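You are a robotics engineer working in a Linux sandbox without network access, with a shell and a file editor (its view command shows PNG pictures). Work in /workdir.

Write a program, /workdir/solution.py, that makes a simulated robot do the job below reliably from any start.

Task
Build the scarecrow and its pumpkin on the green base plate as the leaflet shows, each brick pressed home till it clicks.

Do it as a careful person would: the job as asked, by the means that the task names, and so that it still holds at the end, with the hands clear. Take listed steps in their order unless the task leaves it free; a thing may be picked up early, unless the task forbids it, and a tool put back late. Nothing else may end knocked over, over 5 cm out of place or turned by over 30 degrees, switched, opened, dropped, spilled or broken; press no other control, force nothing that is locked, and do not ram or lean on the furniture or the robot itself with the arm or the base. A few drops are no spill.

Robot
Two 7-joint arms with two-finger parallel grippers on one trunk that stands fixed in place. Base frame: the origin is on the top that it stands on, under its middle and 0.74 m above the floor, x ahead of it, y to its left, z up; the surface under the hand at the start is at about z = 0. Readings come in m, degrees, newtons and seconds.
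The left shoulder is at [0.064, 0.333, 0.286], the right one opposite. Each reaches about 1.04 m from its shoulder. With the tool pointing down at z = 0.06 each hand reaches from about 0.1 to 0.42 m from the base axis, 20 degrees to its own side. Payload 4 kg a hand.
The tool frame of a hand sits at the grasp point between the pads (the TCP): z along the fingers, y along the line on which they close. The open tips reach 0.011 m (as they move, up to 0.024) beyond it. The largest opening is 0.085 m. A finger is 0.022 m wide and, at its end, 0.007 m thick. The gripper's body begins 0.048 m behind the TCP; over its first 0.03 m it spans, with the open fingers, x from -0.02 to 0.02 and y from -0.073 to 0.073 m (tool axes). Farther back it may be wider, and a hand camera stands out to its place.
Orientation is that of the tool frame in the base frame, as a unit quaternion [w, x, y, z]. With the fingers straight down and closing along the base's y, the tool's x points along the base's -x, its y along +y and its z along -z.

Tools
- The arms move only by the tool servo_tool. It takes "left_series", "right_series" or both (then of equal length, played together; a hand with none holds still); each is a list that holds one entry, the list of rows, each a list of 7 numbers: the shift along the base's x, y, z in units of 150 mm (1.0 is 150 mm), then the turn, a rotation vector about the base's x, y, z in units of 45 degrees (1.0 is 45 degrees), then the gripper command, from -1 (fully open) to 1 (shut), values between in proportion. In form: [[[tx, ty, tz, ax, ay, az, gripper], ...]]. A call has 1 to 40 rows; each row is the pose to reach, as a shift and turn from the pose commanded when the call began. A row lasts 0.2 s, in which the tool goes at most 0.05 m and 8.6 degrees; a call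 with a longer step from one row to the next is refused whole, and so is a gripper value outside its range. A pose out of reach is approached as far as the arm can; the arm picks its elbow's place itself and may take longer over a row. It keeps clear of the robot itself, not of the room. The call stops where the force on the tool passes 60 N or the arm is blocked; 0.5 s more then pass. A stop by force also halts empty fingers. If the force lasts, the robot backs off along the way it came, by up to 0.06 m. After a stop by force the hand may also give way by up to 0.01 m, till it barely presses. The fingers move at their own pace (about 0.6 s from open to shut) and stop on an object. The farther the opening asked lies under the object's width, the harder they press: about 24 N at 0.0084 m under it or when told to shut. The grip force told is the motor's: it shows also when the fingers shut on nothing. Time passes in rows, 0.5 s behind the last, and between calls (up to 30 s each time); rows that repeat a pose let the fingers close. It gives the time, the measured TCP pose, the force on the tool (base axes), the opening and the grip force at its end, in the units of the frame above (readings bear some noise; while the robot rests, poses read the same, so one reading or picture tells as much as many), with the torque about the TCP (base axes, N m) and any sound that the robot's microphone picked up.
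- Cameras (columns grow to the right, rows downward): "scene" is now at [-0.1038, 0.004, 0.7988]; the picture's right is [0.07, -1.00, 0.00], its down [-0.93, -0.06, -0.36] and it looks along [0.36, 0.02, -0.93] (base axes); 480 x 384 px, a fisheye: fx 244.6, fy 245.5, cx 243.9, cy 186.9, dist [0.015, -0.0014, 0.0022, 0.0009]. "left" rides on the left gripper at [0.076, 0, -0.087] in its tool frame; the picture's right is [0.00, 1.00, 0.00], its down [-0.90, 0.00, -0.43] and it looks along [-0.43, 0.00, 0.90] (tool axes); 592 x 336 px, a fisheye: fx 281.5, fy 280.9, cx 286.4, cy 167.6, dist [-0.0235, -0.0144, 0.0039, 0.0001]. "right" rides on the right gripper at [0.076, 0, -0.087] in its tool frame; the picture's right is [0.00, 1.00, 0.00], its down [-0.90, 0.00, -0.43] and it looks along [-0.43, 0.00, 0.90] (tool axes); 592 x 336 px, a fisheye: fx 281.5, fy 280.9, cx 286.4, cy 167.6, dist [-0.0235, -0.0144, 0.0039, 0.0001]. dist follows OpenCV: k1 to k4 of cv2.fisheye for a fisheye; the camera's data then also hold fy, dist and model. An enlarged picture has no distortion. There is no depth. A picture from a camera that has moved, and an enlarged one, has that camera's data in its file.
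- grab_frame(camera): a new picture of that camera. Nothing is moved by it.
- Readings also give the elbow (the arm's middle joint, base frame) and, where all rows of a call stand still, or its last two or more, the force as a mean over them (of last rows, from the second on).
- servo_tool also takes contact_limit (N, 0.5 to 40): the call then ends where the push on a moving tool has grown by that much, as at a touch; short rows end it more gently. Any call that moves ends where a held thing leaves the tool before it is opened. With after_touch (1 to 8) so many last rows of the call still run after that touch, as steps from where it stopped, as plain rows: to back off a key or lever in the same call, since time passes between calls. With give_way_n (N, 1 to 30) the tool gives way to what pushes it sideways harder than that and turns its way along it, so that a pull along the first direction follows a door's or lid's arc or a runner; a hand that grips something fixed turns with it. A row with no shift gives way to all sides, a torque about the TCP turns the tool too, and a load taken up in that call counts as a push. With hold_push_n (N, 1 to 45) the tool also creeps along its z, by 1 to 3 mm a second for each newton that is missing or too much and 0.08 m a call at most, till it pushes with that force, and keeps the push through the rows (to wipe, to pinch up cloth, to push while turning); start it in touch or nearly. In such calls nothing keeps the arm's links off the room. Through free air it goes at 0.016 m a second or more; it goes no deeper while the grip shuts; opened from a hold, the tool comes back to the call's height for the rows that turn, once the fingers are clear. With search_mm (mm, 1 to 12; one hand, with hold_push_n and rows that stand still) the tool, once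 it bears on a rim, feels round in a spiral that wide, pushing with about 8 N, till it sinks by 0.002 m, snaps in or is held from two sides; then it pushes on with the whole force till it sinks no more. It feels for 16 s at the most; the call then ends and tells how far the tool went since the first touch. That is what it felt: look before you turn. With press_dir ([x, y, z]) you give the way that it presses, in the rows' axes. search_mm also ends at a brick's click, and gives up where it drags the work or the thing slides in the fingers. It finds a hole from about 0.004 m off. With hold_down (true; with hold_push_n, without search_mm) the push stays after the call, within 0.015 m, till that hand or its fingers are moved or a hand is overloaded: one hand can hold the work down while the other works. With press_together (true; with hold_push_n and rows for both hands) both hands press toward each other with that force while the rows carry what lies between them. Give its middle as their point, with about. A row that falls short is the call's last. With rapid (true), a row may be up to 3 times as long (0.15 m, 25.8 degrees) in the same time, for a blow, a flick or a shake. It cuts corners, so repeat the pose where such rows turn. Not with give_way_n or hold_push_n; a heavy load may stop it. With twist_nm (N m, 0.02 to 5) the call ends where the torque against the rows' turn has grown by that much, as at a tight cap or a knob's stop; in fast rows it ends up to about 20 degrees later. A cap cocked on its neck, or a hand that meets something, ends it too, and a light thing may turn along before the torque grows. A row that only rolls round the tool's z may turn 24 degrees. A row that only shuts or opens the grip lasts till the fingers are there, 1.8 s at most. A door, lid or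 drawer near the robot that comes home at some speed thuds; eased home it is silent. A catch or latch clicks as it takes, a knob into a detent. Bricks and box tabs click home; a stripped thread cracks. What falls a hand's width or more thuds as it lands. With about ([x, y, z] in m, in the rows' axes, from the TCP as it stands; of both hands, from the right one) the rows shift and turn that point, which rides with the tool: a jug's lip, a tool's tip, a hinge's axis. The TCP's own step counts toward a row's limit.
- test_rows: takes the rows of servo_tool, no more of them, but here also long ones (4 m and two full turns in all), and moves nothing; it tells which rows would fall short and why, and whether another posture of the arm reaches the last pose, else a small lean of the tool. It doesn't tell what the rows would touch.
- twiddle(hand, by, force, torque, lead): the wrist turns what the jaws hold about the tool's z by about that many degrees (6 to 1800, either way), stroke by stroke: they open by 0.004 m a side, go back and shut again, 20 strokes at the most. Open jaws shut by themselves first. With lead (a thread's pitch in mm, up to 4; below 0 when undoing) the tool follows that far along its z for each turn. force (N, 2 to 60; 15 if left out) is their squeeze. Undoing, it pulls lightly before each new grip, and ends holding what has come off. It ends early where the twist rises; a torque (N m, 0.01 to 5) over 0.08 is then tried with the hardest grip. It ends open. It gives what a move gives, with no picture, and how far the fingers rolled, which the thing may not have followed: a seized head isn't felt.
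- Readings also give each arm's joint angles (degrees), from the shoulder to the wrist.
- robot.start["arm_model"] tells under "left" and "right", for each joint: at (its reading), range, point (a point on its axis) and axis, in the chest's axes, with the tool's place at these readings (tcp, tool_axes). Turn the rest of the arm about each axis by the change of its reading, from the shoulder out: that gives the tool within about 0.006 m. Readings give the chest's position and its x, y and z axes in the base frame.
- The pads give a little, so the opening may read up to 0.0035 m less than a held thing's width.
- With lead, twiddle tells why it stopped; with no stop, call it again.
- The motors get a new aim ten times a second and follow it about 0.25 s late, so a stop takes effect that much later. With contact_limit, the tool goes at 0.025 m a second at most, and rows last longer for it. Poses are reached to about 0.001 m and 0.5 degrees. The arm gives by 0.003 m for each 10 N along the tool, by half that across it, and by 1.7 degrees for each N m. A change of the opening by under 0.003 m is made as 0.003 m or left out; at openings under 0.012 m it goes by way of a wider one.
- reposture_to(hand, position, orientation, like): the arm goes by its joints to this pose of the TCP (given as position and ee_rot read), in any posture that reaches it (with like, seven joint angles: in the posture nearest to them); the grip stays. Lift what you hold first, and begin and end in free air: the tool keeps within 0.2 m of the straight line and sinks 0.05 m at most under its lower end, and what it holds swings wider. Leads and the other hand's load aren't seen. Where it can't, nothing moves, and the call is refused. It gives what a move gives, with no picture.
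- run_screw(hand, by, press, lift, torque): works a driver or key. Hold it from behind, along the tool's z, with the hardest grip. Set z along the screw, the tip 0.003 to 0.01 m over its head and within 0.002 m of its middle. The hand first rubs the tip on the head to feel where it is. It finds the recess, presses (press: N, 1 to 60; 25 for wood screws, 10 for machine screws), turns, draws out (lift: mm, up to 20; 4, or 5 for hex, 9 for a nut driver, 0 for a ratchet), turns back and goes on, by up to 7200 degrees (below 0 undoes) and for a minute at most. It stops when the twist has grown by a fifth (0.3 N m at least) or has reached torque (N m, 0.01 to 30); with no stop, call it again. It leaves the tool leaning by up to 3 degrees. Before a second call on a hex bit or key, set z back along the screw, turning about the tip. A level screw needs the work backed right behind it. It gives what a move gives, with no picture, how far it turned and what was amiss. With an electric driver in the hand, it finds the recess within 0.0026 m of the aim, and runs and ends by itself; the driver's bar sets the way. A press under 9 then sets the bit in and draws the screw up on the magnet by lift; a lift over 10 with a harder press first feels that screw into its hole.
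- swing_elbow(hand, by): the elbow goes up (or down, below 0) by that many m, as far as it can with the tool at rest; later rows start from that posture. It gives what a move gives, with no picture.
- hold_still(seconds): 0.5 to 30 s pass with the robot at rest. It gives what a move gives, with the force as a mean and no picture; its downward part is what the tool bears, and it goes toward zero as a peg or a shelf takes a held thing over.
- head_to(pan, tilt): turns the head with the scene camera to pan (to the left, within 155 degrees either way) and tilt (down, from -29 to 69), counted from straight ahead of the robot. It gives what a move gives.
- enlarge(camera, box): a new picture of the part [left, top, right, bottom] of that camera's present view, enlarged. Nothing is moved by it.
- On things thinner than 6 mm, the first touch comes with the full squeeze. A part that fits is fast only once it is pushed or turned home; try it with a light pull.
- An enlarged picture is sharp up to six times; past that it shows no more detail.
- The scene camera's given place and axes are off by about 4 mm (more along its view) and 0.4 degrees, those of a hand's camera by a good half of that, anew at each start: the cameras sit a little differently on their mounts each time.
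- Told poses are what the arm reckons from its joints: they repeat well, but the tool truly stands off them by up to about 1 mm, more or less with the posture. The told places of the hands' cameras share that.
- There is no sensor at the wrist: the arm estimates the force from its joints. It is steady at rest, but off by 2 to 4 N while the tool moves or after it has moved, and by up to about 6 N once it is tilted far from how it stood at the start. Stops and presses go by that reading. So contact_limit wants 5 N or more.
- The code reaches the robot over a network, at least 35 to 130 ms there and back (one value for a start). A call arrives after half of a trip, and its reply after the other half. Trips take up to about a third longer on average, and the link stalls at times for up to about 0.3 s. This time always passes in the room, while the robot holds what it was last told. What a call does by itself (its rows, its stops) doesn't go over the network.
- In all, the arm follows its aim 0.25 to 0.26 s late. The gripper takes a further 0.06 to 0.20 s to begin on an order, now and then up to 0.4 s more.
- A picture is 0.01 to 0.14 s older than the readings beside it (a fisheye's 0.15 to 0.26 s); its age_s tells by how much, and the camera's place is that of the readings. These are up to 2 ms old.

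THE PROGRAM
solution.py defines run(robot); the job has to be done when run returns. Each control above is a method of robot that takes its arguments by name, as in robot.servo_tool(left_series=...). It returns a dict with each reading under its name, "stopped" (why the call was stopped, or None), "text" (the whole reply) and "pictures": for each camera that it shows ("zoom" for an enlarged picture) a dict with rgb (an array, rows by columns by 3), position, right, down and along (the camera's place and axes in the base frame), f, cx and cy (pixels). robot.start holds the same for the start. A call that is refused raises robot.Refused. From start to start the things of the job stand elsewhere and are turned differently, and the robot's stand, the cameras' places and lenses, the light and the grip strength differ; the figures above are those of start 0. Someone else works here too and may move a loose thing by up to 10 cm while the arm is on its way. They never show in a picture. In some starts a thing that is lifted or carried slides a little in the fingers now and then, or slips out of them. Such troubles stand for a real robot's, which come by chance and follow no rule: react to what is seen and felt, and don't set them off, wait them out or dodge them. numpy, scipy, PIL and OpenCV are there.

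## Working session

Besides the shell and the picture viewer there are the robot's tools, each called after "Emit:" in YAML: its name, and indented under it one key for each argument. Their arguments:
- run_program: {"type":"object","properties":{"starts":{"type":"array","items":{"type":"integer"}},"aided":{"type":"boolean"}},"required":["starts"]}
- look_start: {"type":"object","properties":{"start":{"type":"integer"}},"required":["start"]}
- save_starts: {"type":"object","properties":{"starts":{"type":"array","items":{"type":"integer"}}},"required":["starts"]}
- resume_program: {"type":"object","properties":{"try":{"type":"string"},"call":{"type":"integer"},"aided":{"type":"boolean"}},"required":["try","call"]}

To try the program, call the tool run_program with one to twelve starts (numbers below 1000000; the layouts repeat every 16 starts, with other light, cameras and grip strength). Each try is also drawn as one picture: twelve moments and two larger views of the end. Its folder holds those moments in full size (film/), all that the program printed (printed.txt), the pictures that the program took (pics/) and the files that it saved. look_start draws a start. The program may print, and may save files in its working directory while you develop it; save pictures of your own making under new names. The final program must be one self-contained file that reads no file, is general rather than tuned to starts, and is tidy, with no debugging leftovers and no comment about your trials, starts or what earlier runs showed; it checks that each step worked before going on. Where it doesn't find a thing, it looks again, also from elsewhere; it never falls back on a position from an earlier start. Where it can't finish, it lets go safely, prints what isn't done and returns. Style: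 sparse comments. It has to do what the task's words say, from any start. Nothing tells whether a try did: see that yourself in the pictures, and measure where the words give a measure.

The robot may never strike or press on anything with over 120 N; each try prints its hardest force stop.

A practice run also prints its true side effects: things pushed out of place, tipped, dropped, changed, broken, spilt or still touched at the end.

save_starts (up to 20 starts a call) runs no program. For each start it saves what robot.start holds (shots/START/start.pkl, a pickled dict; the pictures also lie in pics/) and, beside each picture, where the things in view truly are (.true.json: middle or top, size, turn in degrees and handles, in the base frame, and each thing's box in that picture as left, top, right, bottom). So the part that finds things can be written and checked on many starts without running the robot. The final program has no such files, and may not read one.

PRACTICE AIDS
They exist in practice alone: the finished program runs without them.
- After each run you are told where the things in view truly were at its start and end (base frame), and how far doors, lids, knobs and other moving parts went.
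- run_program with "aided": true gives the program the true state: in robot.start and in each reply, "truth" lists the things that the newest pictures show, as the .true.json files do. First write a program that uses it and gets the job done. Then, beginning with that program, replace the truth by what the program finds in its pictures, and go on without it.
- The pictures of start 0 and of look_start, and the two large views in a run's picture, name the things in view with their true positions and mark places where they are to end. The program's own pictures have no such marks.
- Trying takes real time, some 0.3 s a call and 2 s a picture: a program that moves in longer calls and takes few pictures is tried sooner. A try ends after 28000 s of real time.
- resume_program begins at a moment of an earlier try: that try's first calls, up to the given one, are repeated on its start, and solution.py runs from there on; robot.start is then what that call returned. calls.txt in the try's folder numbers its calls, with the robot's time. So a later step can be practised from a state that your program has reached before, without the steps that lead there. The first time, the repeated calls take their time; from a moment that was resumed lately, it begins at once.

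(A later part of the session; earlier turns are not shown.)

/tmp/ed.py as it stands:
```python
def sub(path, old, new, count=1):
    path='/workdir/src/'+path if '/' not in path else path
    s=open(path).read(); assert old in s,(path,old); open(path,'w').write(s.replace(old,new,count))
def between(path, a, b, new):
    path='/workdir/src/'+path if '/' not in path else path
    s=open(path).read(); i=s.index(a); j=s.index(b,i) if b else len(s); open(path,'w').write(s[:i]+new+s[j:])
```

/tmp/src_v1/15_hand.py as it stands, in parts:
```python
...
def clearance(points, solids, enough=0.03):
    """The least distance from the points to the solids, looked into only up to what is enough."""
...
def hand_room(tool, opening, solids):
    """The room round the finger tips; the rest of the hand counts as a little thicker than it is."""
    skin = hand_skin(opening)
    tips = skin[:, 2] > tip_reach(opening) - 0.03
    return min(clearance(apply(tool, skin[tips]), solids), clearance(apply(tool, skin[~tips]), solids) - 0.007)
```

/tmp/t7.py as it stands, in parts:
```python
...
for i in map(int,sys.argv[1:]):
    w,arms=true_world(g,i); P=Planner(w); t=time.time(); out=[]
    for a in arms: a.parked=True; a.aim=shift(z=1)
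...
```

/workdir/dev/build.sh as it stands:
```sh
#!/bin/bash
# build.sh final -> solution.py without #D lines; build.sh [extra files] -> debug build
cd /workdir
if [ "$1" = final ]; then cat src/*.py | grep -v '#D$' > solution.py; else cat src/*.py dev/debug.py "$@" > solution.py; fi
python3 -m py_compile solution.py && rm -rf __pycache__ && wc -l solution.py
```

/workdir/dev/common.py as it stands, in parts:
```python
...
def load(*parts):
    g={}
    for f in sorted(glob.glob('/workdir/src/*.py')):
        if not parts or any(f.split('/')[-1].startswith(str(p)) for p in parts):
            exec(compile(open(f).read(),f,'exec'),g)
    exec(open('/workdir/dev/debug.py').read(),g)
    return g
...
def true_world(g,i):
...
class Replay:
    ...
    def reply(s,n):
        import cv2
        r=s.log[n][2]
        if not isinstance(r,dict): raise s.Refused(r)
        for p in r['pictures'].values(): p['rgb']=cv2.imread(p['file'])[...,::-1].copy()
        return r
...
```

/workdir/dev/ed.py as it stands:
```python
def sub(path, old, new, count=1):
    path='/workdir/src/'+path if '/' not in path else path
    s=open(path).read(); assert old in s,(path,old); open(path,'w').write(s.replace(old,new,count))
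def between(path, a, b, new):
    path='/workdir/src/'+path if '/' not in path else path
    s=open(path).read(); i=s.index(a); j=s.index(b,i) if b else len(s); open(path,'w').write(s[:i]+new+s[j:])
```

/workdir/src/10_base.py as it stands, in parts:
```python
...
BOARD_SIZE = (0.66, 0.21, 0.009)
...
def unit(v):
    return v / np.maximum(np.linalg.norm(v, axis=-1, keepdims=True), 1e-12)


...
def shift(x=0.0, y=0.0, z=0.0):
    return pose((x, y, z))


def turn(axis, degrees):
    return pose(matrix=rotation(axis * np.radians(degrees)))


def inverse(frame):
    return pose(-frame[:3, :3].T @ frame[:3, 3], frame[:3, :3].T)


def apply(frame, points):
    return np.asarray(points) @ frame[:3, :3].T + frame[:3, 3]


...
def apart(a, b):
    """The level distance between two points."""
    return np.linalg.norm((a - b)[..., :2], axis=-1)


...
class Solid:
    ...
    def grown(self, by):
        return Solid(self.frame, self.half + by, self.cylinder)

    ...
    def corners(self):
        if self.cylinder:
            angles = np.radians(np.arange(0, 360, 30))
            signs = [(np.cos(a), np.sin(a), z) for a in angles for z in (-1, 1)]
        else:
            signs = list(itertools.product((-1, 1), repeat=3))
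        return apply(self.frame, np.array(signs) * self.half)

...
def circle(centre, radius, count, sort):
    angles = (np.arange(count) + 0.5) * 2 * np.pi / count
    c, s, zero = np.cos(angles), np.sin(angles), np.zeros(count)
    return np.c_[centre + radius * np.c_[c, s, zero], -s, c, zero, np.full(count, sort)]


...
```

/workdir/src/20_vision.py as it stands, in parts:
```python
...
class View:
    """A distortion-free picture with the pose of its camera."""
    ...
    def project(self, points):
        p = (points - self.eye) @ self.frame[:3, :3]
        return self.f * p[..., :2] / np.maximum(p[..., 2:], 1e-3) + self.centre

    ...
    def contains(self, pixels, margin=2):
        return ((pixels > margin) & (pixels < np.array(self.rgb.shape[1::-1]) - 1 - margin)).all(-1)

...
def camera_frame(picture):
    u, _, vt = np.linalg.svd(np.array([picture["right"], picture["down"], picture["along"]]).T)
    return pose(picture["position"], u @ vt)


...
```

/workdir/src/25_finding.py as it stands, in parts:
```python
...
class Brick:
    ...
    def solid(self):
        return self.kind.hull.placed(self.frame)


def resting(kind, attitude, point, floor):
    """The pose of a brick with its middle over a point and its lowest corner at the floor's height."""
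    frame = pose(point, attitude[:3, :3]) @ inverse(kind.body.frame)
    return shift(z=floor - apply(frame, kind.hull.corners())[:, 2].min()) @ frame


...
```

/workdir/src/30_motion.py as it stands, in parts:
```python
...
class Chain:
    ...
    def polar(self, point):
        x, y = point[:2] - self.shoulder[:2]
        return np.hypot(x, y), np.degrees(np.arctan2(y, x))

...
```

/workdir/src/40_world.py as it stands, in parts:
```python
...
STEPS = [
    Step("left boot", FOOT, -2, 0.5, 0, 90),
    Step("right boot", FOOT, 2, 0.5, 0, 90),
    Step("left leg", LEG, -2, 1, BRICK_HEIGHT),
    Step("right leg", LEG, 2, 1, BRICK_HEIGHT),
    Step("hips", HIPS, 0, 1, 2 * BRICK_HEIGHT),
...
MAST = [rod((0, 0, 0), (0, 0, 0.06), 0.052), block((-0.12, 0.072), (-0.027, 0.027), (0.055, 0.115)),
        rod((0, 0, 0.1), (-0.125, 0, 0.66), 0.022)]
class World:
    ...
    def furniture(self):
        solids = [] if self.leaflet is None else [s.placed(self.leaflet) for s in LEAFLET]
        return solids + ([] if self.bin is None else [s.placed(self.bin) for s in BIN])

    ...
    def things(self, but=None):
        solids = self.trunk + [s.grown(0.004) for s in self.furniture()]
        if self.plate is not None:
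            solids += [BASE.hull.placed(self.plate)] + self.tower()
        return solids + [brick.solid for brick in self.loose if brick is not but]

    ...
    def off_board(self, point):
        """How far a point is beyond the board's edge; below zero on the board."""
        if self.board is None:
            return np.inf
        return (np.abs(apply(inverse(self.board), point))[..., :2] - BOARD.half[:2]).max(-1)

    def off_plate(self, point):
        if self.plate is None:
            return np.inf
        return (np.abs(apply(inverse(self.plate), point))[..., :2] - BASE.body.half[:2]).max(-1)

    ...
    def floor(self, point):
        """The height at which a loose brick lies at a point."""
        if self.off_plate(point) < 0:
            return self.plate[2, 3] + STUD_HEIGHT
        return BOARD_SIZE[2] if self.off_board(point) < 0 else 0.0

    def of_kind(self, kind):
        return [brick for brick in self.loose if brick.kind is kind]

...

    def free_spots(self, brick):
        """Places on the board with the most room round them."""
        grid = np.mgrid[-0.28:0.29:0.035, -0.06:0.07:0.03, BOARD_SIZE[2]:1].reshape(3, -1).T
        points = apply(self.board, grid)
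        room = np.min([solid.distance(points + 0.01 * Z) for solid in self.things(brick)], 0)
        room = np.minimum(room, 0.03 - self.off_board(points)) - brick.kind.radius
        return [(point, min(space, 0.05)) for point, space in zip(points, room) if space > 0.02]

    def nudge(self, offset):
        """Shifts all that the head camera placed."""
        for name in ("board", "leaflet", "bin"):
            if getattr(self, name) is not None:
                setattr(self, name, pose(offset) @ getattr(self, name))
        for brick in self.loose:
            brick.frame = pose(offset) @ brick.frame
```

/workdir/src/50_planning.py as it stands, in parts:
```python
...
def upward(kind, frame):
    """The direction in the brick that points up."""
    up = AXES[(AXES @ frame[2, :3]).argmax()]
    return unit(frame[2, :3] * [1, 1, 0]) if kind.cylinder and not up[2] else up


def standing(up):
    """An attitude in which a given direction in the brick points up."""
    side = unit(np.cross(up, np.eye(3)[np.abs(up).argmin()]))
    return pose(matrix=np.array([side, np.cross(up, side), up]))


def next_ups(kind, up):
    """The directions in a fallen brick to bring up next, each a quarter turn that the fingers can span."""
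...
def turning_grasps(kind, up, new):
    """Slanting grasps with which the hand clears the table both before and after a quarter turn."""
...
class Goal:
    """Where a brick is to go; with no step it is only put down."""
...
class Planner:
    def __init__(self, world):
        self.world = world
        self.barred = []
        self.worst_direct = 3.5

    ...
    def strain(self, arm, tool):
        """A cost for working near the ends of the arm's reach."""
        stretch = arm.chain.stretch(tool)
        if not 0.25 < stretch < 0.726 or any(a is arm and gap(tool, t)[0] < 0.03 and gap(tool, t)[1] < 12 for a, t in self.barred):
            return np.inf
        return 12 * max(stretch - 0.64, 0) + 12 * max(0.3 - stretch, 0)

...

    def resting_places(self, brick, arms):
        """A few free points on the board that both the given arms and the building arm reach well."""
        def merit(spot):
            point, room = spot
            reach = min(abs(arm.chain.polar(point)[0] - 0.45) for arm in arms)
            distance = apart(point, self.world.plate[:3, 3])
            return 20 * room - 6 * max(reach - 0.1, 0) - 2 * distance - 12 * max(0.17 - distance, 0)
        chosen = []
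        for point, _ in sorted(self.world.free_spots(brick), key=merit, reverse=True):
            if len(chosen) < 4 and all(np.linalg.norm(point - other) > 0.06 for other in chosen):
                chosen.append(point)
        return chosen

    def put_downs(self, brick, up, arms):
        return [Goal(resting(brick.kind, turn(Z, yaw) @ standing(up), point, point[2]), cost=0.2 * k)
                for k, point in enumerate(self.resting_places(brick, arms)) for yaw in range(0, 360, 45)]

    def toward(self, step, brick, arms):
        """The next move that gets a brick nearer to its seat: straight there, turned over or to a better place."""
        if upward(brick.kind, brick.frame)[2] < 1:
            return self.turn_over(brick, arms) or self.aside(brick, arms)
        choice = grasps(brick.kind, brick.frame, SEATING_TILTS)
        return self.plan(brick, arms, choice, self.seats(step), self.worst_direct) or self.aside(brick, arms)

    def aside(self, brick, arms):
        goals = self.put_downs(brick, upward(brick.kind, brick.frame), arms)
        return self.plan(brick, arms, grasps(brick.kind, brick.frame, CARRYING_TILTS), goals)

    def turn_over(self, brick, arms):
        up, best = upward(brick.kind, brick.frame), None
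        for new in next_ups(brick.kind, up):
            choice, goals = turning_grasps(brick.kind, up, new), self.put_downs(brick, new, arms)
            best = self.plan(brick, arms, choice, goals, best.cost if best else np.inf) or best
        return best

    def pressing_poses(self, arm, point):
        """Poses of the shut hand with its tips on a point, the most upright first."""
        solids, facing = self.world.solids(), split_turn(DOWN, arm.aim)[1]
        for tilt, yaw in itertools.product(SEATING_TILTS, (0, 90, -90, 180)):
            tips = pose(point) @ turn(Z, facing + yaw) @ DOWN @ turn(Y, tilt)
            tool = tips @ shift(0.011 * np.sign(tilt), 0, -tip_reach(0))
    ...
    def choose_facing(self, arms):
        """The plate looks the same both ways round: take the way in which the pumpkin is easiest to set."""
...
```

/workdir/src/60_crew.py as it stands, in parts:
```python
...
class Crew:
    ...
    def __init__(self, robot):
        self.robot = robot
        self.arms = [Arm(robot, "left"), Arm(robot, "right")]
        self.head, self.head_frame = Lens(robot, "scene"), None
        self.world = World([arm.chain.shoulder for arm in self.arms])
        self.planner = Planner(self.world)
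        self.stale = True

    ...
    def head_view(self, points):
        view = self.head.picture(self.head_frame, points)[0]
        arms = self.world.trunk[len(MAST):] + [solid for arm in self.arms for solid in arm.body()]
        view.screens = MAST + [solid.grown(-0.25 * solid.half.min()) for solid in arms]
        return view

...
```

View /tmp/m.png

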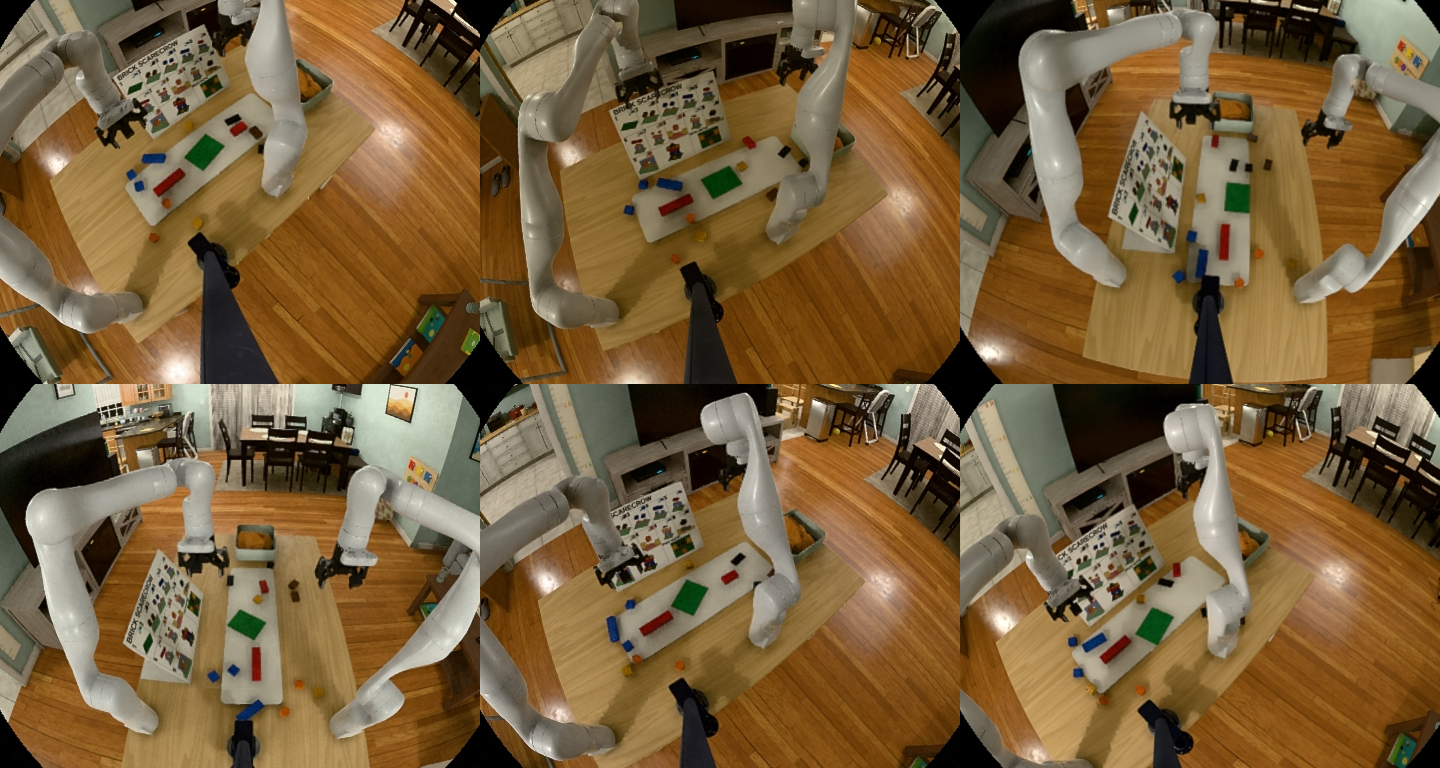

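```bash
cd /workdir && cat > /tmp/e1.py <<'EOF'
exec(open('/workdir/dev/ed.py').read())
between('40_world.py','    def free_spots','    def nudge','''    def free_spots(self, brick):
        """Places on the board or close beside it, each with the room round it."""
        points = apply(self.board, np.mgrid[-0.28:0.43:0.035, -0.24:0.25:0.03, 0:1].reshape(3, -1).T)
        points = np.vstack([points, apply(self.board @ turn(Z, 180), apply(inverse(self.board), points))])
        edge = self.off_board(points)
        points[:, 2] = np.where(edge < 0, BOARD_SIZE[2], 0)
        room = np.min([solid.distance(points + 0.01 * Z) for solid in self.things(brick)], 0)
        room = np.minimum(room, np.abs(edge) + np.where(edge < 0, 0.012, -0.005)) - brick.kind.radius
        return [(point, min(space, 0.05)) for point, space in zip(points, room) if space > 0.02]

''')
sub('40_world.py','''        points = apply(self.board, np.mgrid[-0.28:0.43:0.035, -0.24:0.25:0.03, 0:1].reshape(3, -1).T)
        points = np.vstack([points, apply(self.board @ turn(Z, 180), apply(inverse(self.board), points))])
''','''        points = apply(self.board, np.mgrid[-0.42:0.43:0.035, -0.21:0.22:0.03, 0:1].reshape(3, -1).T)
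''')
between('50_planning.py','    def resting_places','    def toward','''    def resting_places(self, brick, arms):
        """A few free points near the plate that are well in reach and away from tall things."""
        world = self.world
        tall = world.trunk + world.furniture()

        def merit(spot):
            point, room = spot
            reach = min(abs(arm.chain.polar(point)[0] - 0.45) for arm in arms)
            distance = apart(point, world.plate[:3, 3])
            nearest = min(solid.distance(point + 0.07 * Z) for solid in tall)
            return (20 * room - 6 * max(reach - 0.1, 0) - 2 * distance - 12 * max(0.17 - distance, 0)
                    - 12 * max(0.16 - nearest, 0) - 0.3 * (point[2] == 0))

        chosen = []
        for point, _ in sorted(world.free_spots(brick), key=merit, reverse=True):
            if len(chosen) < 6 and all(apart(point, other) > 0.07 for other in chosen):
                chosen.append(point)
        return chosen

    def turning_cost(self, kind, frame, solids):
        """Roughly what the next quarter turn of a fallen brick will cost; nothing for an upright one."""
        up = upward(kind, frame)
        if up[2] == 1:
            return 0
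        options = [(self.strain(arm, frame @ grasp.tool), arm, grasp) for new in next_ups(kind, up)
                   for grasp in turning_grasps(kind, up, new) if not grasp.cost for arm in self.arms]
        costs = []
        for cost, arm, grasp in sorted(options, key=lambda option: option[0]):
            tool = frame @ grasp.tool
            if len(costs) < 3 and np.isfinite(cost) and hand_room(tool, grasp.opening, solids) > 0.003:
                inward = unit((arm.chain.shoulder - tool[:3, 3]) * [1, 1, 0])
                costs.append(cost + max(inward @ tool[:3, 2], 0))
        return np.mean(costs) + 3 - len(costs) if costs else np.inf

    def put_downs(self, brick, up, arms):
        goals, solids = [], self.world.solids(brick)
        for k, point in enumerate(self.resting_places(brick, arms)):
            for yaw in range(0, 360, 45):
                frame = resting(brick.kind, turn(Z, yaw) @ standing(up), point, point[2])
                goals.append(Goal(frame, cost=0.15 * k + self.turning_cost(brick.kind, frame, solids)))
        return [goal for goal in goals if np.isfinite(goal.cost)]

''')
sub('50_planning.py','''    def __init__(self, world):
        self.world = world
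        self.barred''','''    def __init__(self, world, arms):
        self.world, self.arms = world, arms
        self.barred''')
sub('60_crew.py','Planner(self.world)','Planner(self.world, self.arms)')
EOF
python3 /tmp/e1.py; sed -i 's/Planner(w)/Planner(w,arms)/' /tmp/t7.py dev/t_flip.py
cat > dev/t_flip.py <<'EOF'
import sys; sys.path.insert(0,'/workdir/dev')
from common import *
g=load(); globals().update(g)
bad=0
for seed in range(int(sys.argv[1]),int(sys.argv[2])):
    rng=np.random.default_rng(seed); i=seed%16
    w,arms=true_world(g,i); P=Planner(w,arms); t=time.time(); out=[]
    for a in arms: a.parked=True; a.aim=shift(z=1)
    P.choose_facing(arms)
    k=rng.integers(13); kind=STEPS[k].kind
    atts=[np.eye(4)]+[a for a,_ in kind.fallen]; att=atts[rng.integers(len(atts))]
    w.built=STEPS[:k]
    for s in w.built: w.loose.remove(w.of_kind(s.kind)[0])
    b=w.of_kind(kind)[0]; src=b.middle
    for _ in range(500):
        p=src+(w.plate[:3,3]-src)*rng.uniform(0,1.1)+rng.normal(0,.04,3); p[2]=w.floor(p)
        b.frame=resting(kind,turn(Z,rng.uniform(0,360))@att,p,p[2])
        if clearance(apply(b.frame,kind.skin),w.solids(b))>-0.0005: break
    out.append(str(upward(kind,b.frame).round(1)+0))
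    P.worst_direct=3.5
    for n in range(6):
        pl=P.toward(STEPS[k],b,arms)
        if pl is None: out.append('NONE'); break
        out.append('%s%.1f %s'%(pl.arm.name[0],pl.cost,'SEAT' if pl.goal.step else upward(kind,pl.goal.frame).round(1)+0))
        if pl.goal.step: break
        b.frame=pl.goal.frame; P.worst_direct=np.inf
    print(seed,'L%d'%i,STEPS[k].name,p[:2].round(2),'plate %.2f'%w.off_plate(p),'%.0fs'%(time.time()-t),*out,flush=True)
EOF
export OMP_NUM_THREADS=1 OPENBLAS_NUM_THREADS=1; (timeout 550 python3 dev/t_flip.py 0 40 > /tmp/a.txt 2>&1 &) ; timeout 550 python3 dev/t_flip.py 40 80 > /tmp/b.txt 2>&1; sleep 20; cat /tmp/a.txt /tmp/b.txt | sed 's/\. / /g; s/\.\]/]/g; s/  */ /g'
```

```text
#0 0s facing [np.float64(1.4), np.float64(1.7)]
0 L0 hat [ 0.29 -0.39] plate 0.16 10s [ 0 0 -1] l0.7 [ 0 -1 0] l0.7 [0 0 1] l0.5 SEAT
#0 0s facing [inf, np.float64(1.4)]
1 L1 arms [ 0.29 -0.16] plate 0.01 13s [0 1 0] l0.7 [1 0 0] r0.7 [0 0 1] l0.5 SEAT
#0 0s facing [np.float64(1.4), inf]
2 L2 brim [ 0.31 -0.54] plate 0.24 16s [ 0 0 -1] r0.4 [ 0 0 -1] r0.7 [ 0 -1 0] r0.8 [0 0 1] l0.6 SEAT
#0 0s facing [np.float64(1.6), np.float64(1.6)]
3 L3 brim [ 0.35 -0.05] plate 0.07 7s [0 0 1] l0.4 SEAT
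#0 0s facing [np.float64(1.7), np.float64(1.4)]
4 L4 head [ 0.29 -0.01] plate 0.14 7s [0.7 0.7 0 ] l0.5 [0.7 0.7 0 ] r0.7 [0 0 1] l0.4 SEAT
#0 0s facing [np.float64(1.6), np.float64(1.5)]
5 L5 right hand [0.24 0.01] plate 0.17 6s [0 1 0] r1.8 [0 0 1] r0.4 SEAT
#0 0s facing [inf, np.float64(1.5)]
6 L6 chest [ 0.25 -0.36] plate 0.06 10s [0 1 0] r1.8 [0 1 0] r0.7 [0 0 1] r0.8 SEAT
#0 0s facing [np.float64(1.4), np.float64(1.4)]
7 L7 pumpkin [0.26 0.03] plate 0.10 11s [0 1 0] l0.7 [0 0 1] r1.4 SEAT
#0 0s facing [np.float64(1.8), np.float64(1.4)]
8 L8 head [ 0.38 -0.09] plate -0.03 14s [ 0 0 -1] NONE
#0 0s facing [np.float64(1.5), np.float64(1.6)]
9 L9 chest [ 0.31 -0.41] plate 0.10 6s [1 0 0] r0.9 [0 0 1] r0.6 SEAT
#0 0s facing [np.float64(1.5), inf]
10 L10 brim [ 0.34 -0.33] plate 0.06 10s [1 0 0] r0.7 [0 0 1] l0.5 SEAT
#0 0s facing [inf, np.float64(1.5)]
11 L11 right boot [ 0.34 -0.36] plate 0.03 14s [0 0 1] r1.0 SEAT
#0 0s facing [np.float64(1.4), inf]
12 L12 left hand [ 0.42 -0.22] plate 0.04 9s [0 0 1] r0.5 SEAT
#0 0s facing [np.float64(1.6), np.float64(1.8)]
13 L13 hat [ 0.53 -0.01] plate 0.01 9s [0 1 0] NONE
#0 0s facing [np.float64(1.4), np.float64(1.7)]
14 L14 right boot [ 0.16 -0.07] plate 0.18 9s [1 0 0] l0.5 [1 0 0] l0.8 [0 0 1] l0.4 SEAT
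#0 0s facing [np.float64(1.6), inf]
15 L15 pumpkin [ 0.27 -0.25] plate 0.02 11s [0 1 0] NONE
#0 0s facing [np.float64(1.4), np.float64(1.7)]
16 L0 left hand [ 0.41 -0.09] plate 0.04 8s [ 0 0 -1] r0.8 [ 0 -1 0] r0.7 [0 0 1] l0.5 SEAT
#0 0s facing [inf, np.float64(1.4)]
17 L1 head [ 0.26 -0.17] plate -0.00 10s [0.7 0.7 0 ] NONE
#0 0s facing [np.float64(1.4), inf]
18 L2 hat [ 0.33 -0.36] plate 0.05 14s [ 0 0 -1] r0.7 [ 0 -1 0] r0.7 [0 0 1] l0.7 SEAT
#0 0s facing [np.float64(1.6), np.float64(1.6)]
19 L3 left hand [0.34 0.07] plate -0.03 9s [ 0 0 -1] NONE
#0 0s facing [np.float64(1.7), np.float64(1.4)]
20 L4 hat [ 0.33 -0.28] plate 0.04 6s [0 0 1] r1.2 SEAT
#0 0s facing [np.float64(1.6), np.float64(1.5)]
21 L5 right leg [ 0.25 -0.04] plate 0.12 6s [0 1 0] l1.6 [0 0 1] l0.4 SEAT
#0 0s facing [inf, np.float64(1.5)]
22 L6 brim [ 0.27 -0.52] plate 0.19 9s [ 0 0 -1] l1.0 [ 0 -1 0] l0.8 [0 0 1] r0.6 SEAT
#0 0s facing [np.float64(1.4), np.float64(1.4)]
23 L7 left boot [ 0.28 -0.33] plate 0.12 6s [0 1 0] NONE
#0 0s facing [np.float64(1.8), np.float64(1.4)]
24 L8 hips [ 0.2 -0.03] plate 0.14 10s [ 0 0 -1] r6.8 [ 0 0 -1] r0.7 [1 0 0] r0.7 [0 0 1] r0.5 SEAT
#0 0s facing [np.float64(1.5), np.float64(1.6)]
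25 L9 arms [ 0.29 -0.14] plate 0.06 5s [0 0 1] r0.5 SEAT
#0 0s facing [np.float64(1.5), inf]
26 L10 hat [ 0.24 -0.21] plate -0.01 12s [ 0 0 -1] NONE
#0 0s facing [inf, np.float64(1.5)]
27 L11 left boot [ 0.22 -0.4 ] plate 0.12 16s [0 1 0] r1.8 [0 1 0] l0.7 [0 0 1] l1.0 SEAT
#0 0s facing [np.float64(1.4), inf]
28 L12 right hand [ 0.31 -0.23] plate -0.03 10s [0 1 0] NONE
#0 0s facing [np.float64(1.6), np.float64(1.8)]
29 L13 pumpkin [ 0.35 -0.09] plate 0.08 10s [0 0 1] l1.6 SEAT
#0 0s facing [np.float64(1.4), np.float64(1.7)]
30 L14 right boot [0.2 0.05] plate 0.09 8s [0 0 1] l1.2 SEAT
#0 0s facing [np.float64(1.6), inf]
31 L15 left hand [ 0.35 -0.38] plate 0.07 10s [0 1 0] r1.2 [0 1 0] r0.7 [0 0 1] r0.5 SEAT
#0 0s facing [np.float64(1.4), np.float64(1.7)]
32 L0 hat [ 0.31 -0.27] plate 0.03 6s [0 0 1] l2.3 [0 0 1] l0.4 SEAT
#0 0s facing [inf, np.float64(1.4)]
33 L1 hat [ 0.33 -0.18] plate -0.02 11s [ 0 0 -1] NONE
#0 0s facing [np.float64(1.4), inf]
34 L2 left boot [ 0.42 -0.23] plate 0.05 11s [0 0 1] r1.0 SEAT
#0 0s facing [np.float64(1.6), np.float64(1.6)]
35 L3 right boot [0.26 0.07] plate 0.00 10s [ 0 0 -1] l2.3 [ 0 0 -1] l0.7 [0 1 0] l0.7 [0 0 1] l0.5 SEAT
#0 0s facing [np.float64(1.7), np.float64(1.4)]
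36 L4 hips [ 0.39 -0.08] plate 0.05 6s [0 0 1] l0.4 SEAT
#0 0s facing [np.float64(1.6), np.float64(1.5)]
37 L5 left leg [ 0.31 -0.12] plate 0.02 7s [0 1 0] l3.6 [0 0 1] l0.4 SEAT
#0 0s facing [inf, np.float64(1.5)]
38 L6 right leg [0.34 0.03] plate 0.23 18s [ 0 0 -1] l1.0 [1 0 0] r0.7 [0 0 1] r1.2 SEAT
#0 0s facing [np.float64(1.4), np.float64(1.4)]
39 L7 pumpkin [ 0.3 -0.1] plate 0.01 10s [0 1 0] l1.6 [0 0 1] r1.6 SEAT
#0 0s facing [np.float64(1.8), np.float64(1.4)]
40 L8 left hand [ 0.37 -0.02] plate 0.01 9s [0 1 0] r1.7 [0 1 0] r0.7 [0 0 1] l0.4 SEAT
#0 0s facing [np.float64(1.5), np.float64(1.6)]
41 L9 right hand [ 0.31 -0.18] plate 0.01 9s [0 1 0] l1.5 [0 1 0] l0.7 [0 0 1] r0.5 SEAT
#0 0s facing [np.float64(1.5), inf]
42 L10 right boot [ 0.2 -0.3] plate 0.05 13s [1 0 0] l0.9 [1 0 0] l0.7 [0 0 1] r1.2 SEAT
#0 0s facing [inf, np.float64(1.5)]
43 L11 arms [ 0.29 -0.09] plate 0.07 19s [0 1 0] r0.9 [1 0 0] r0.8 [0 0 1] r0.5 SEAT
#0 0s facing [np.float64(1.4), inf]
44 L12 right hand [0.24 0.02] plate 0.19 10s [0 0 1] l0.5 SEAT
#0 0s facing [np.float64(1.6), np.float64(1.8)]
45 L13 pumpkin [ 0.37 -0.05] plate 0.03 11s [0 1 0] l0.7 [0 0 1] r1.4 SEAT
#0 0s facing [np.float64(1.4), np.float64(1.7)]
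46 L14 arms [0.3 0.36] plate 0.17 13s [1 0 0] l0.7 [0 0 1] l0.9 SEAT
#0 0s facing [np.float64(1.6), inf]
47 L15 right boot [ 0.24 -0.33] plate 0.08 13s [0 1 0] l1.2 [0 1 0] l1.3 [0 0 1] l0.6 SEAT
#0 0s facing [np.float64(1.4), np.float64(1.7)]
48 L0 right boot [ 0.32 -0.16] plate -0.03 8s [ 0 0 -1] l1.1 [ 0 -1 0] l0.7 [0 0 1] l0.7 SEAT
#0 0s facing [inf, np.float64(1.4)]
49 L1 left boot [ 0.29 -0.4 ] plate 0.10 10s [ 0 0 -1] NONE
#0 0s facing [np.float64(1.4), inf]
50 L2 brim [ 0.35 -0.32] plate 0.02 11s [1 0 0] r1.0 [1 0 0] r0.7 [0 0 1] l0.6 SEAT
#0 0s facing [np.float64(1.6), np.float64(1.6)]
51 L3 hips [0.33 0.22] plate 0.07 10s [1 0 0] l0.8 [0 0 1] r0.5 SEAT
#0 0s facing [np.float64(1.7), np.float64(1.4)]
52 L4 pumpkin [ 0.28 -0.15] plate 0.01 8s [0 1 0] l2.3 [0 1 0] r0.7 [0 0 1] l1.5 SEAT
#0 0s facing [np.float64(1.6), np.float64(1.5)]
53 L5 head [ 0.37 -0.12] plate 0.03 7s [0 0 1] l1.2 SEAT
#0 0s facing [inf, np.float64(1.5)]
54 L6 hips [ 0.34 -0.18] plate 0.05 8s [0 0 1] l0.7 SEAT
#0 0s facing [np.float64(1.4), np.float64(1.4)]
55 L7 pumpkin [ 0.26 -0.06] plate 0.06 11s [0.7 0.7 0 ] l0.8 [0.7 0.7 0 ] l0.7 [0 0 1] r1.4 SEAT
#0 0s facing [np.float64(1.8), np.float64(1.4)]
56 L8 hips [0.21 0.07] plate 0.14 8s [0 1 0] l0.8 [-1 0 0] l0.8 [0 0 1] r0.4 SEAT
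#0 0s facing [np.float64(1.5), np.float64(1.6)]
57 L9 left boot [ 0.33 -0.27] plate -0.02 5s [0 1 0] r1.5 [0 0 1] r1.0 SEAT
#0 0s facing [np.float64(1.5), inf]
58 L10 arms [ 0.2 -0.27] plate 0.05 11s [ 0 0 -1] l1.0 [ 0 0 -1] l0.8 [-1 0 0] l0.7 [0 0 1] l0.6 SEAT
#0 0s facing [inf, np.float64(1.5)]
59 L11 brim [ 0.39 -0.28] plate 0.01 16s [0 1 0] r1.6 [0 1 0] r0.7 [0 0 1] r0.7 SEAT
#0 0s facing [np.float64(1.4), inf]
60 L12 left leg [ 0.42 -0.08] plate 0.07 10s [0 0 1] l0.4 SEAT
#0 0s facing [np.float64(1.6), np.float64(1.8)]
61 L13 chest [ 0.48 -0.06] plate -0.01 9s [ 0 0 -1] r0.7 [0 1 0] r0.7 [0 0 1] r0.6 SEAT
#0 0s facing [np.float64(1.4), np.float64(1.7)]
62 L14 chest [0.36 0.08] plate -0.00 8s [0 1 0] l0.7 [0 0 1] l0.5 SEAT
#0 0s facing [np.float64(1.6), inf]
63 L15 chest [ 0.26 -0.22] plate 0.01 12s [0 1 0] l1.8 [0 1 0] l0.7 [0 0 1] r0.4 SEAT
#0 0s facing [np.float64(1.4), np.float64(1.7)]
64 L0 arms [ 0.28 -0.06] plate 0.08 7s [1 0 0] r0.8 [0 0 1] l0.6 SEAT
#0 0s facing [inf, np.float64(1.4)]
65 L1 left leg [ 0.42 -0.17] plate 0.06 10s [0 0 1] l0.5 SEAT
#0 0s facing [np.float64(1.4), inf]
66 L2 pumpkin [ 0.37 -0.29] plate -0.00 11s [0.7 0.7 0 ] NONE
#0 0s facing [np.float64(1.6), np.float64(1.6)]
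67 L3 brim [ 0.33 -0.06] plate 0.09 8s [ 0 0 -1] l1.0 [ 0 -1 0] r0.8 [0 0 1] l0.6 SEAT
#0 0s facing [np.float64(1.7), np.float64(1.4)]
68 L4 arms [ 0.38 -0.18] plate -0.04 9s [ 0 0 -1] l0.8 [-1 0 0] l0.7 [0 0 1] l0.5 SEAT
#0 0s facing [np.float64(1.6), np.float64(1.5)]
69 L5 left boot [ 0.39 -0.38] plate 0.12 6s [0 1 0] r0.5 [0 1 0] l0.7 [0 0 1] l0.6 SEAT
#0 0s facing [inf, np.float64(1.5)]
70 L6 right hand [ 0.33 -0.22] plate 0.01 9s [ 0 0 -1] l2.7 [0 1 0] l0.7 [0 0 1] l0.5 SEAT
#0 0s facing [np.float64(1.4), np.float64(1.4)]
71 L7 pumpkin [ 0.29 -0.07] plate 0.03 13s [ 0 0 -1] l0.7 [-1 0 0] l0.7 [0 0 1] r1.6 SEAT
#0 0s facing [np.float64(1.8), np.float64(1.4)]
72 L8 pumpkin [ 0.29 -0.08] plate 0.04 8s [0.7 0.7 0 ] r0.8 [0 0 1] r1.4 SEAT
#0 0s facing [np.float64(1.5), np.float64(1.6)]
73 L9 brim [ 0.29 -0.4 ] plate 0.08 8s [ 0 0 -1] r2.3 [ 0 0 -1] l0.8 [0 1 0] r0.8 [0 0 1] r0.6 SEAT
#0 0s facing [np.float64(1.5), inf]
74 L10 left leg [ 0.39 -0.1 ] plate 0.09 9s [0 1 0] r0.7 [0 0 1] r0.9 SEAT
#0 0s facing [inf, np.float64(1.5)]
75 L11 right hand [0.21 0 ] plate 0.20 15s [0 0 1] l1.1 SEAT
#0 0s facing [np.float64(1.4), inf]
76 L12 left hand [ 0.36 -0.19] plate -0.01 11s [0 1 0] r0.8 [0 0 1] r0.4 SEAT
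#0 0s facing [np.float64(1.6), np.float64(1.8)]
77 L13 left boot [ 0.64 -0.15] plate 0.17 9s [1 0 0] r0.6 [1 0 0] l0.8 [0 0 1] r0.5 SEAT
#0 0s facing [np.float64(1.4), np.float64(1.7)]
78 L14 head [0.35 0.08] plate 0.00 25s [ 0 0 -1] l1.9 [ 0 0 -1] r0.7 [-0.9 -0.5 0 ] r0.7 [0 0 1] l0.5 SEAT
#0 0s facing [np.float64(1.6), inf]
79 L15 right boot [ 0.27 -0.38] plate 0.09 11s [1 0 0] r0.7 [0 0 1] l0.5 SEAT
```

```bash
cd /workdir && export OMP_NUM_THREADS=1 OPENBLAS_NUM_THREADS=1; cat > /tmp/v1.py <<'EOF'
import sys; sys.path.insert(0,'/workdir/dev')
from common import *
g=load(); globals().update(g)
R=Replay('021'); out=[]
for n,(k,kw,r) in enumerate(R.log):
    if k=='enlarge' and kw['camera']=='scene' and len(out)<2:
        p=R.reply(n)['pictures']['zoom']; v=View(p['rgb'],camera_frame(p),p['f'],p['cx'],p['cy'])
        c=v.project(np.array([.06,-.01,.01]))
        if v.contains(c,30) and v.f>400:
            im=np.ascontiguousarray(v.rgb[...,::-1]); 
            for s in MAST:
                for q in v.project(s.corners()): cv2.circle(im,tuple(np.round(q).astype(int)),1,(0,255,255),-1)
            x,y=c.astype(int); im=np.pad(im,((100,100),(100,100),(0,0)))[y:y+200,x:x+200]
            out.append(cv2.resize(np.clip(im*1.6,0,255).astype(np.uint8),None,fx=2.5,fy=2.5))
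cv2.imwrite('/tmp/m.png',np.hstack(out))
EOF
python3 /tmp/v1.py; (python3 /tmp/t7.py 0 1 2 3 4 5 6 7 > /tmp/a.txt 2>&1 &); python3 /tmp/t7.py 8 9 10 11 12 13 14 15 > /tmp/b.txt 2>&1; sleep 15; cat /tmp/a.txt /tmp/b.txt | grep -v facing
```

```text
0 9s L0.6 L0.7/18 L0.0 L0.0 L0.0 R0.6 R0.3 R0.0 R0.1 R0.0 R*0.7 R0.0 L2.3/32 L1.4/25
1 12s R1.2/10 R1.5/10 R0.3 R0.2 R0.3 R0.5 R0.0 R0.1 R0.7/10 R0.0 R0.1 R1.4/32 R1.1/25
2 16s R1.8/32 R1.9/32 R0.5 R0.6/10 R0.3 R0.4 R0.0 R0.4 R0.8/18 R0.1 R0.1 R2.5/25 R1.1/25
3 11s L0.9 L1.6/32 L0.1 L0.1 L0.1 L0.7 L1.8/10 L0.1 L0.9/18 L0.5/10 L0.2 L0.1 L1.8/32
4 11s R0.7 R2.1/32 R0.1 R0.5/10 R0.1 R0.0 R0.2 R0.0 R0.1 R0.1 R0.2 R1.3/25 R1.0/25
5 10s R1.5/10 R2.0/32 R0.1 R0.1 R0.1 R0.5 R0.1 R0.1 R0.9/18 R0.1 R0.1 R1.6/32 L1.5/25
6 17s R1.9/25 R2.0/32 R0.3 L0.4 L0.5 R0.9 R0.4 R0.1 R0.9/10 R1.0/25 R0.9 R*1.8/44 R0.1 R1.5/25
7 9s L1.3/18 R2.1/25 R0.0 R0.1 L0.4 L1.1/10 L0.0 L0.1 R0.5 R0.1 R0.0 R0.8/18 R1.0/25
8 8s R0.6 R0.7/10 R0.0 R0.5/10 R0.4/10 R0.7/18 R0.0 R0.1 L1.2/18 L0.1 L0.0 L0.3 L1.4/25
9 11s R2.2/32 R1.9/25 R0.0 R0.8 L0.8 R0.5 R0.2 R0.1 R1.3/32 R0.1 R0.1 R0.9 R1.1/25
10 15s R2.1/10 R2.3/32 L0.5 L0.1 L0.1 R0.9 R0.3 R0.3 R0.1 R0.3 R0.3 R1.4/32 R1.1/25
11 18s R1.0/10 R*1.8/44 L0.5 L0.5 L0.1 L0.3 R0.7 R0.2 R0.1 R0.7/10 R0.1 R0.0 R0.3 L1.6/25
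12 15s R1.6/18 R1.7/32 R0.2 R0.1 R0.3 R0.1 R0.0 R0.0 R0.1 R0.1 R*2.5/12 R0.2 R1.2/25 R1.0/25
13 10s R0.5 R0.2 R0.0 R0.5/10 L1.6/25 R0.9 R0.2 R0.0 L0.5 L0.0 L1.0 R2.1/32 R1.4/25
14 12s L0.6 L1.1/18 L0.0 L0.1 L0.2 L0.1 L1.0/10 L0.1 L1.3/32 L1.1/18 L*1.9 L0.2 L0.1 R1.6/25
15 14s L1.5/18 R1.9/25 R0.1 R0.3 R0.1 R0.2 R0.1 R0.1 R0.8/18 R0.1 R0.6 R0.7/10 R1.0/25
```

View /tmp/m.png

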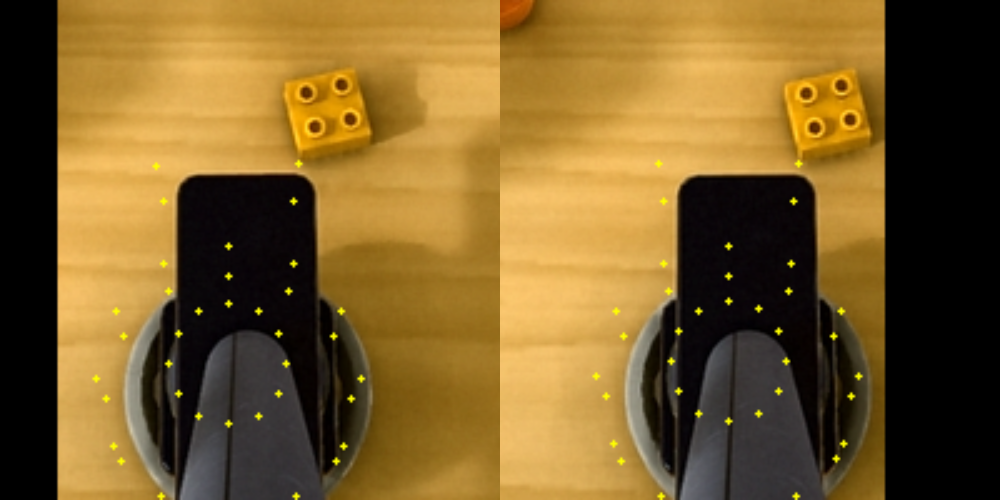

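```bash
cd /workdir && python3 - <<'EOF'
exec(open('/workdir/dev/ed.py').read())
sub('60_crew.py','view.screens = MAST + [solid','view.screens = [solid.grown(0.009) for solid in MAST] + [solid')
EOF
dev/build.sh
```

```text
2273 solution.py
```

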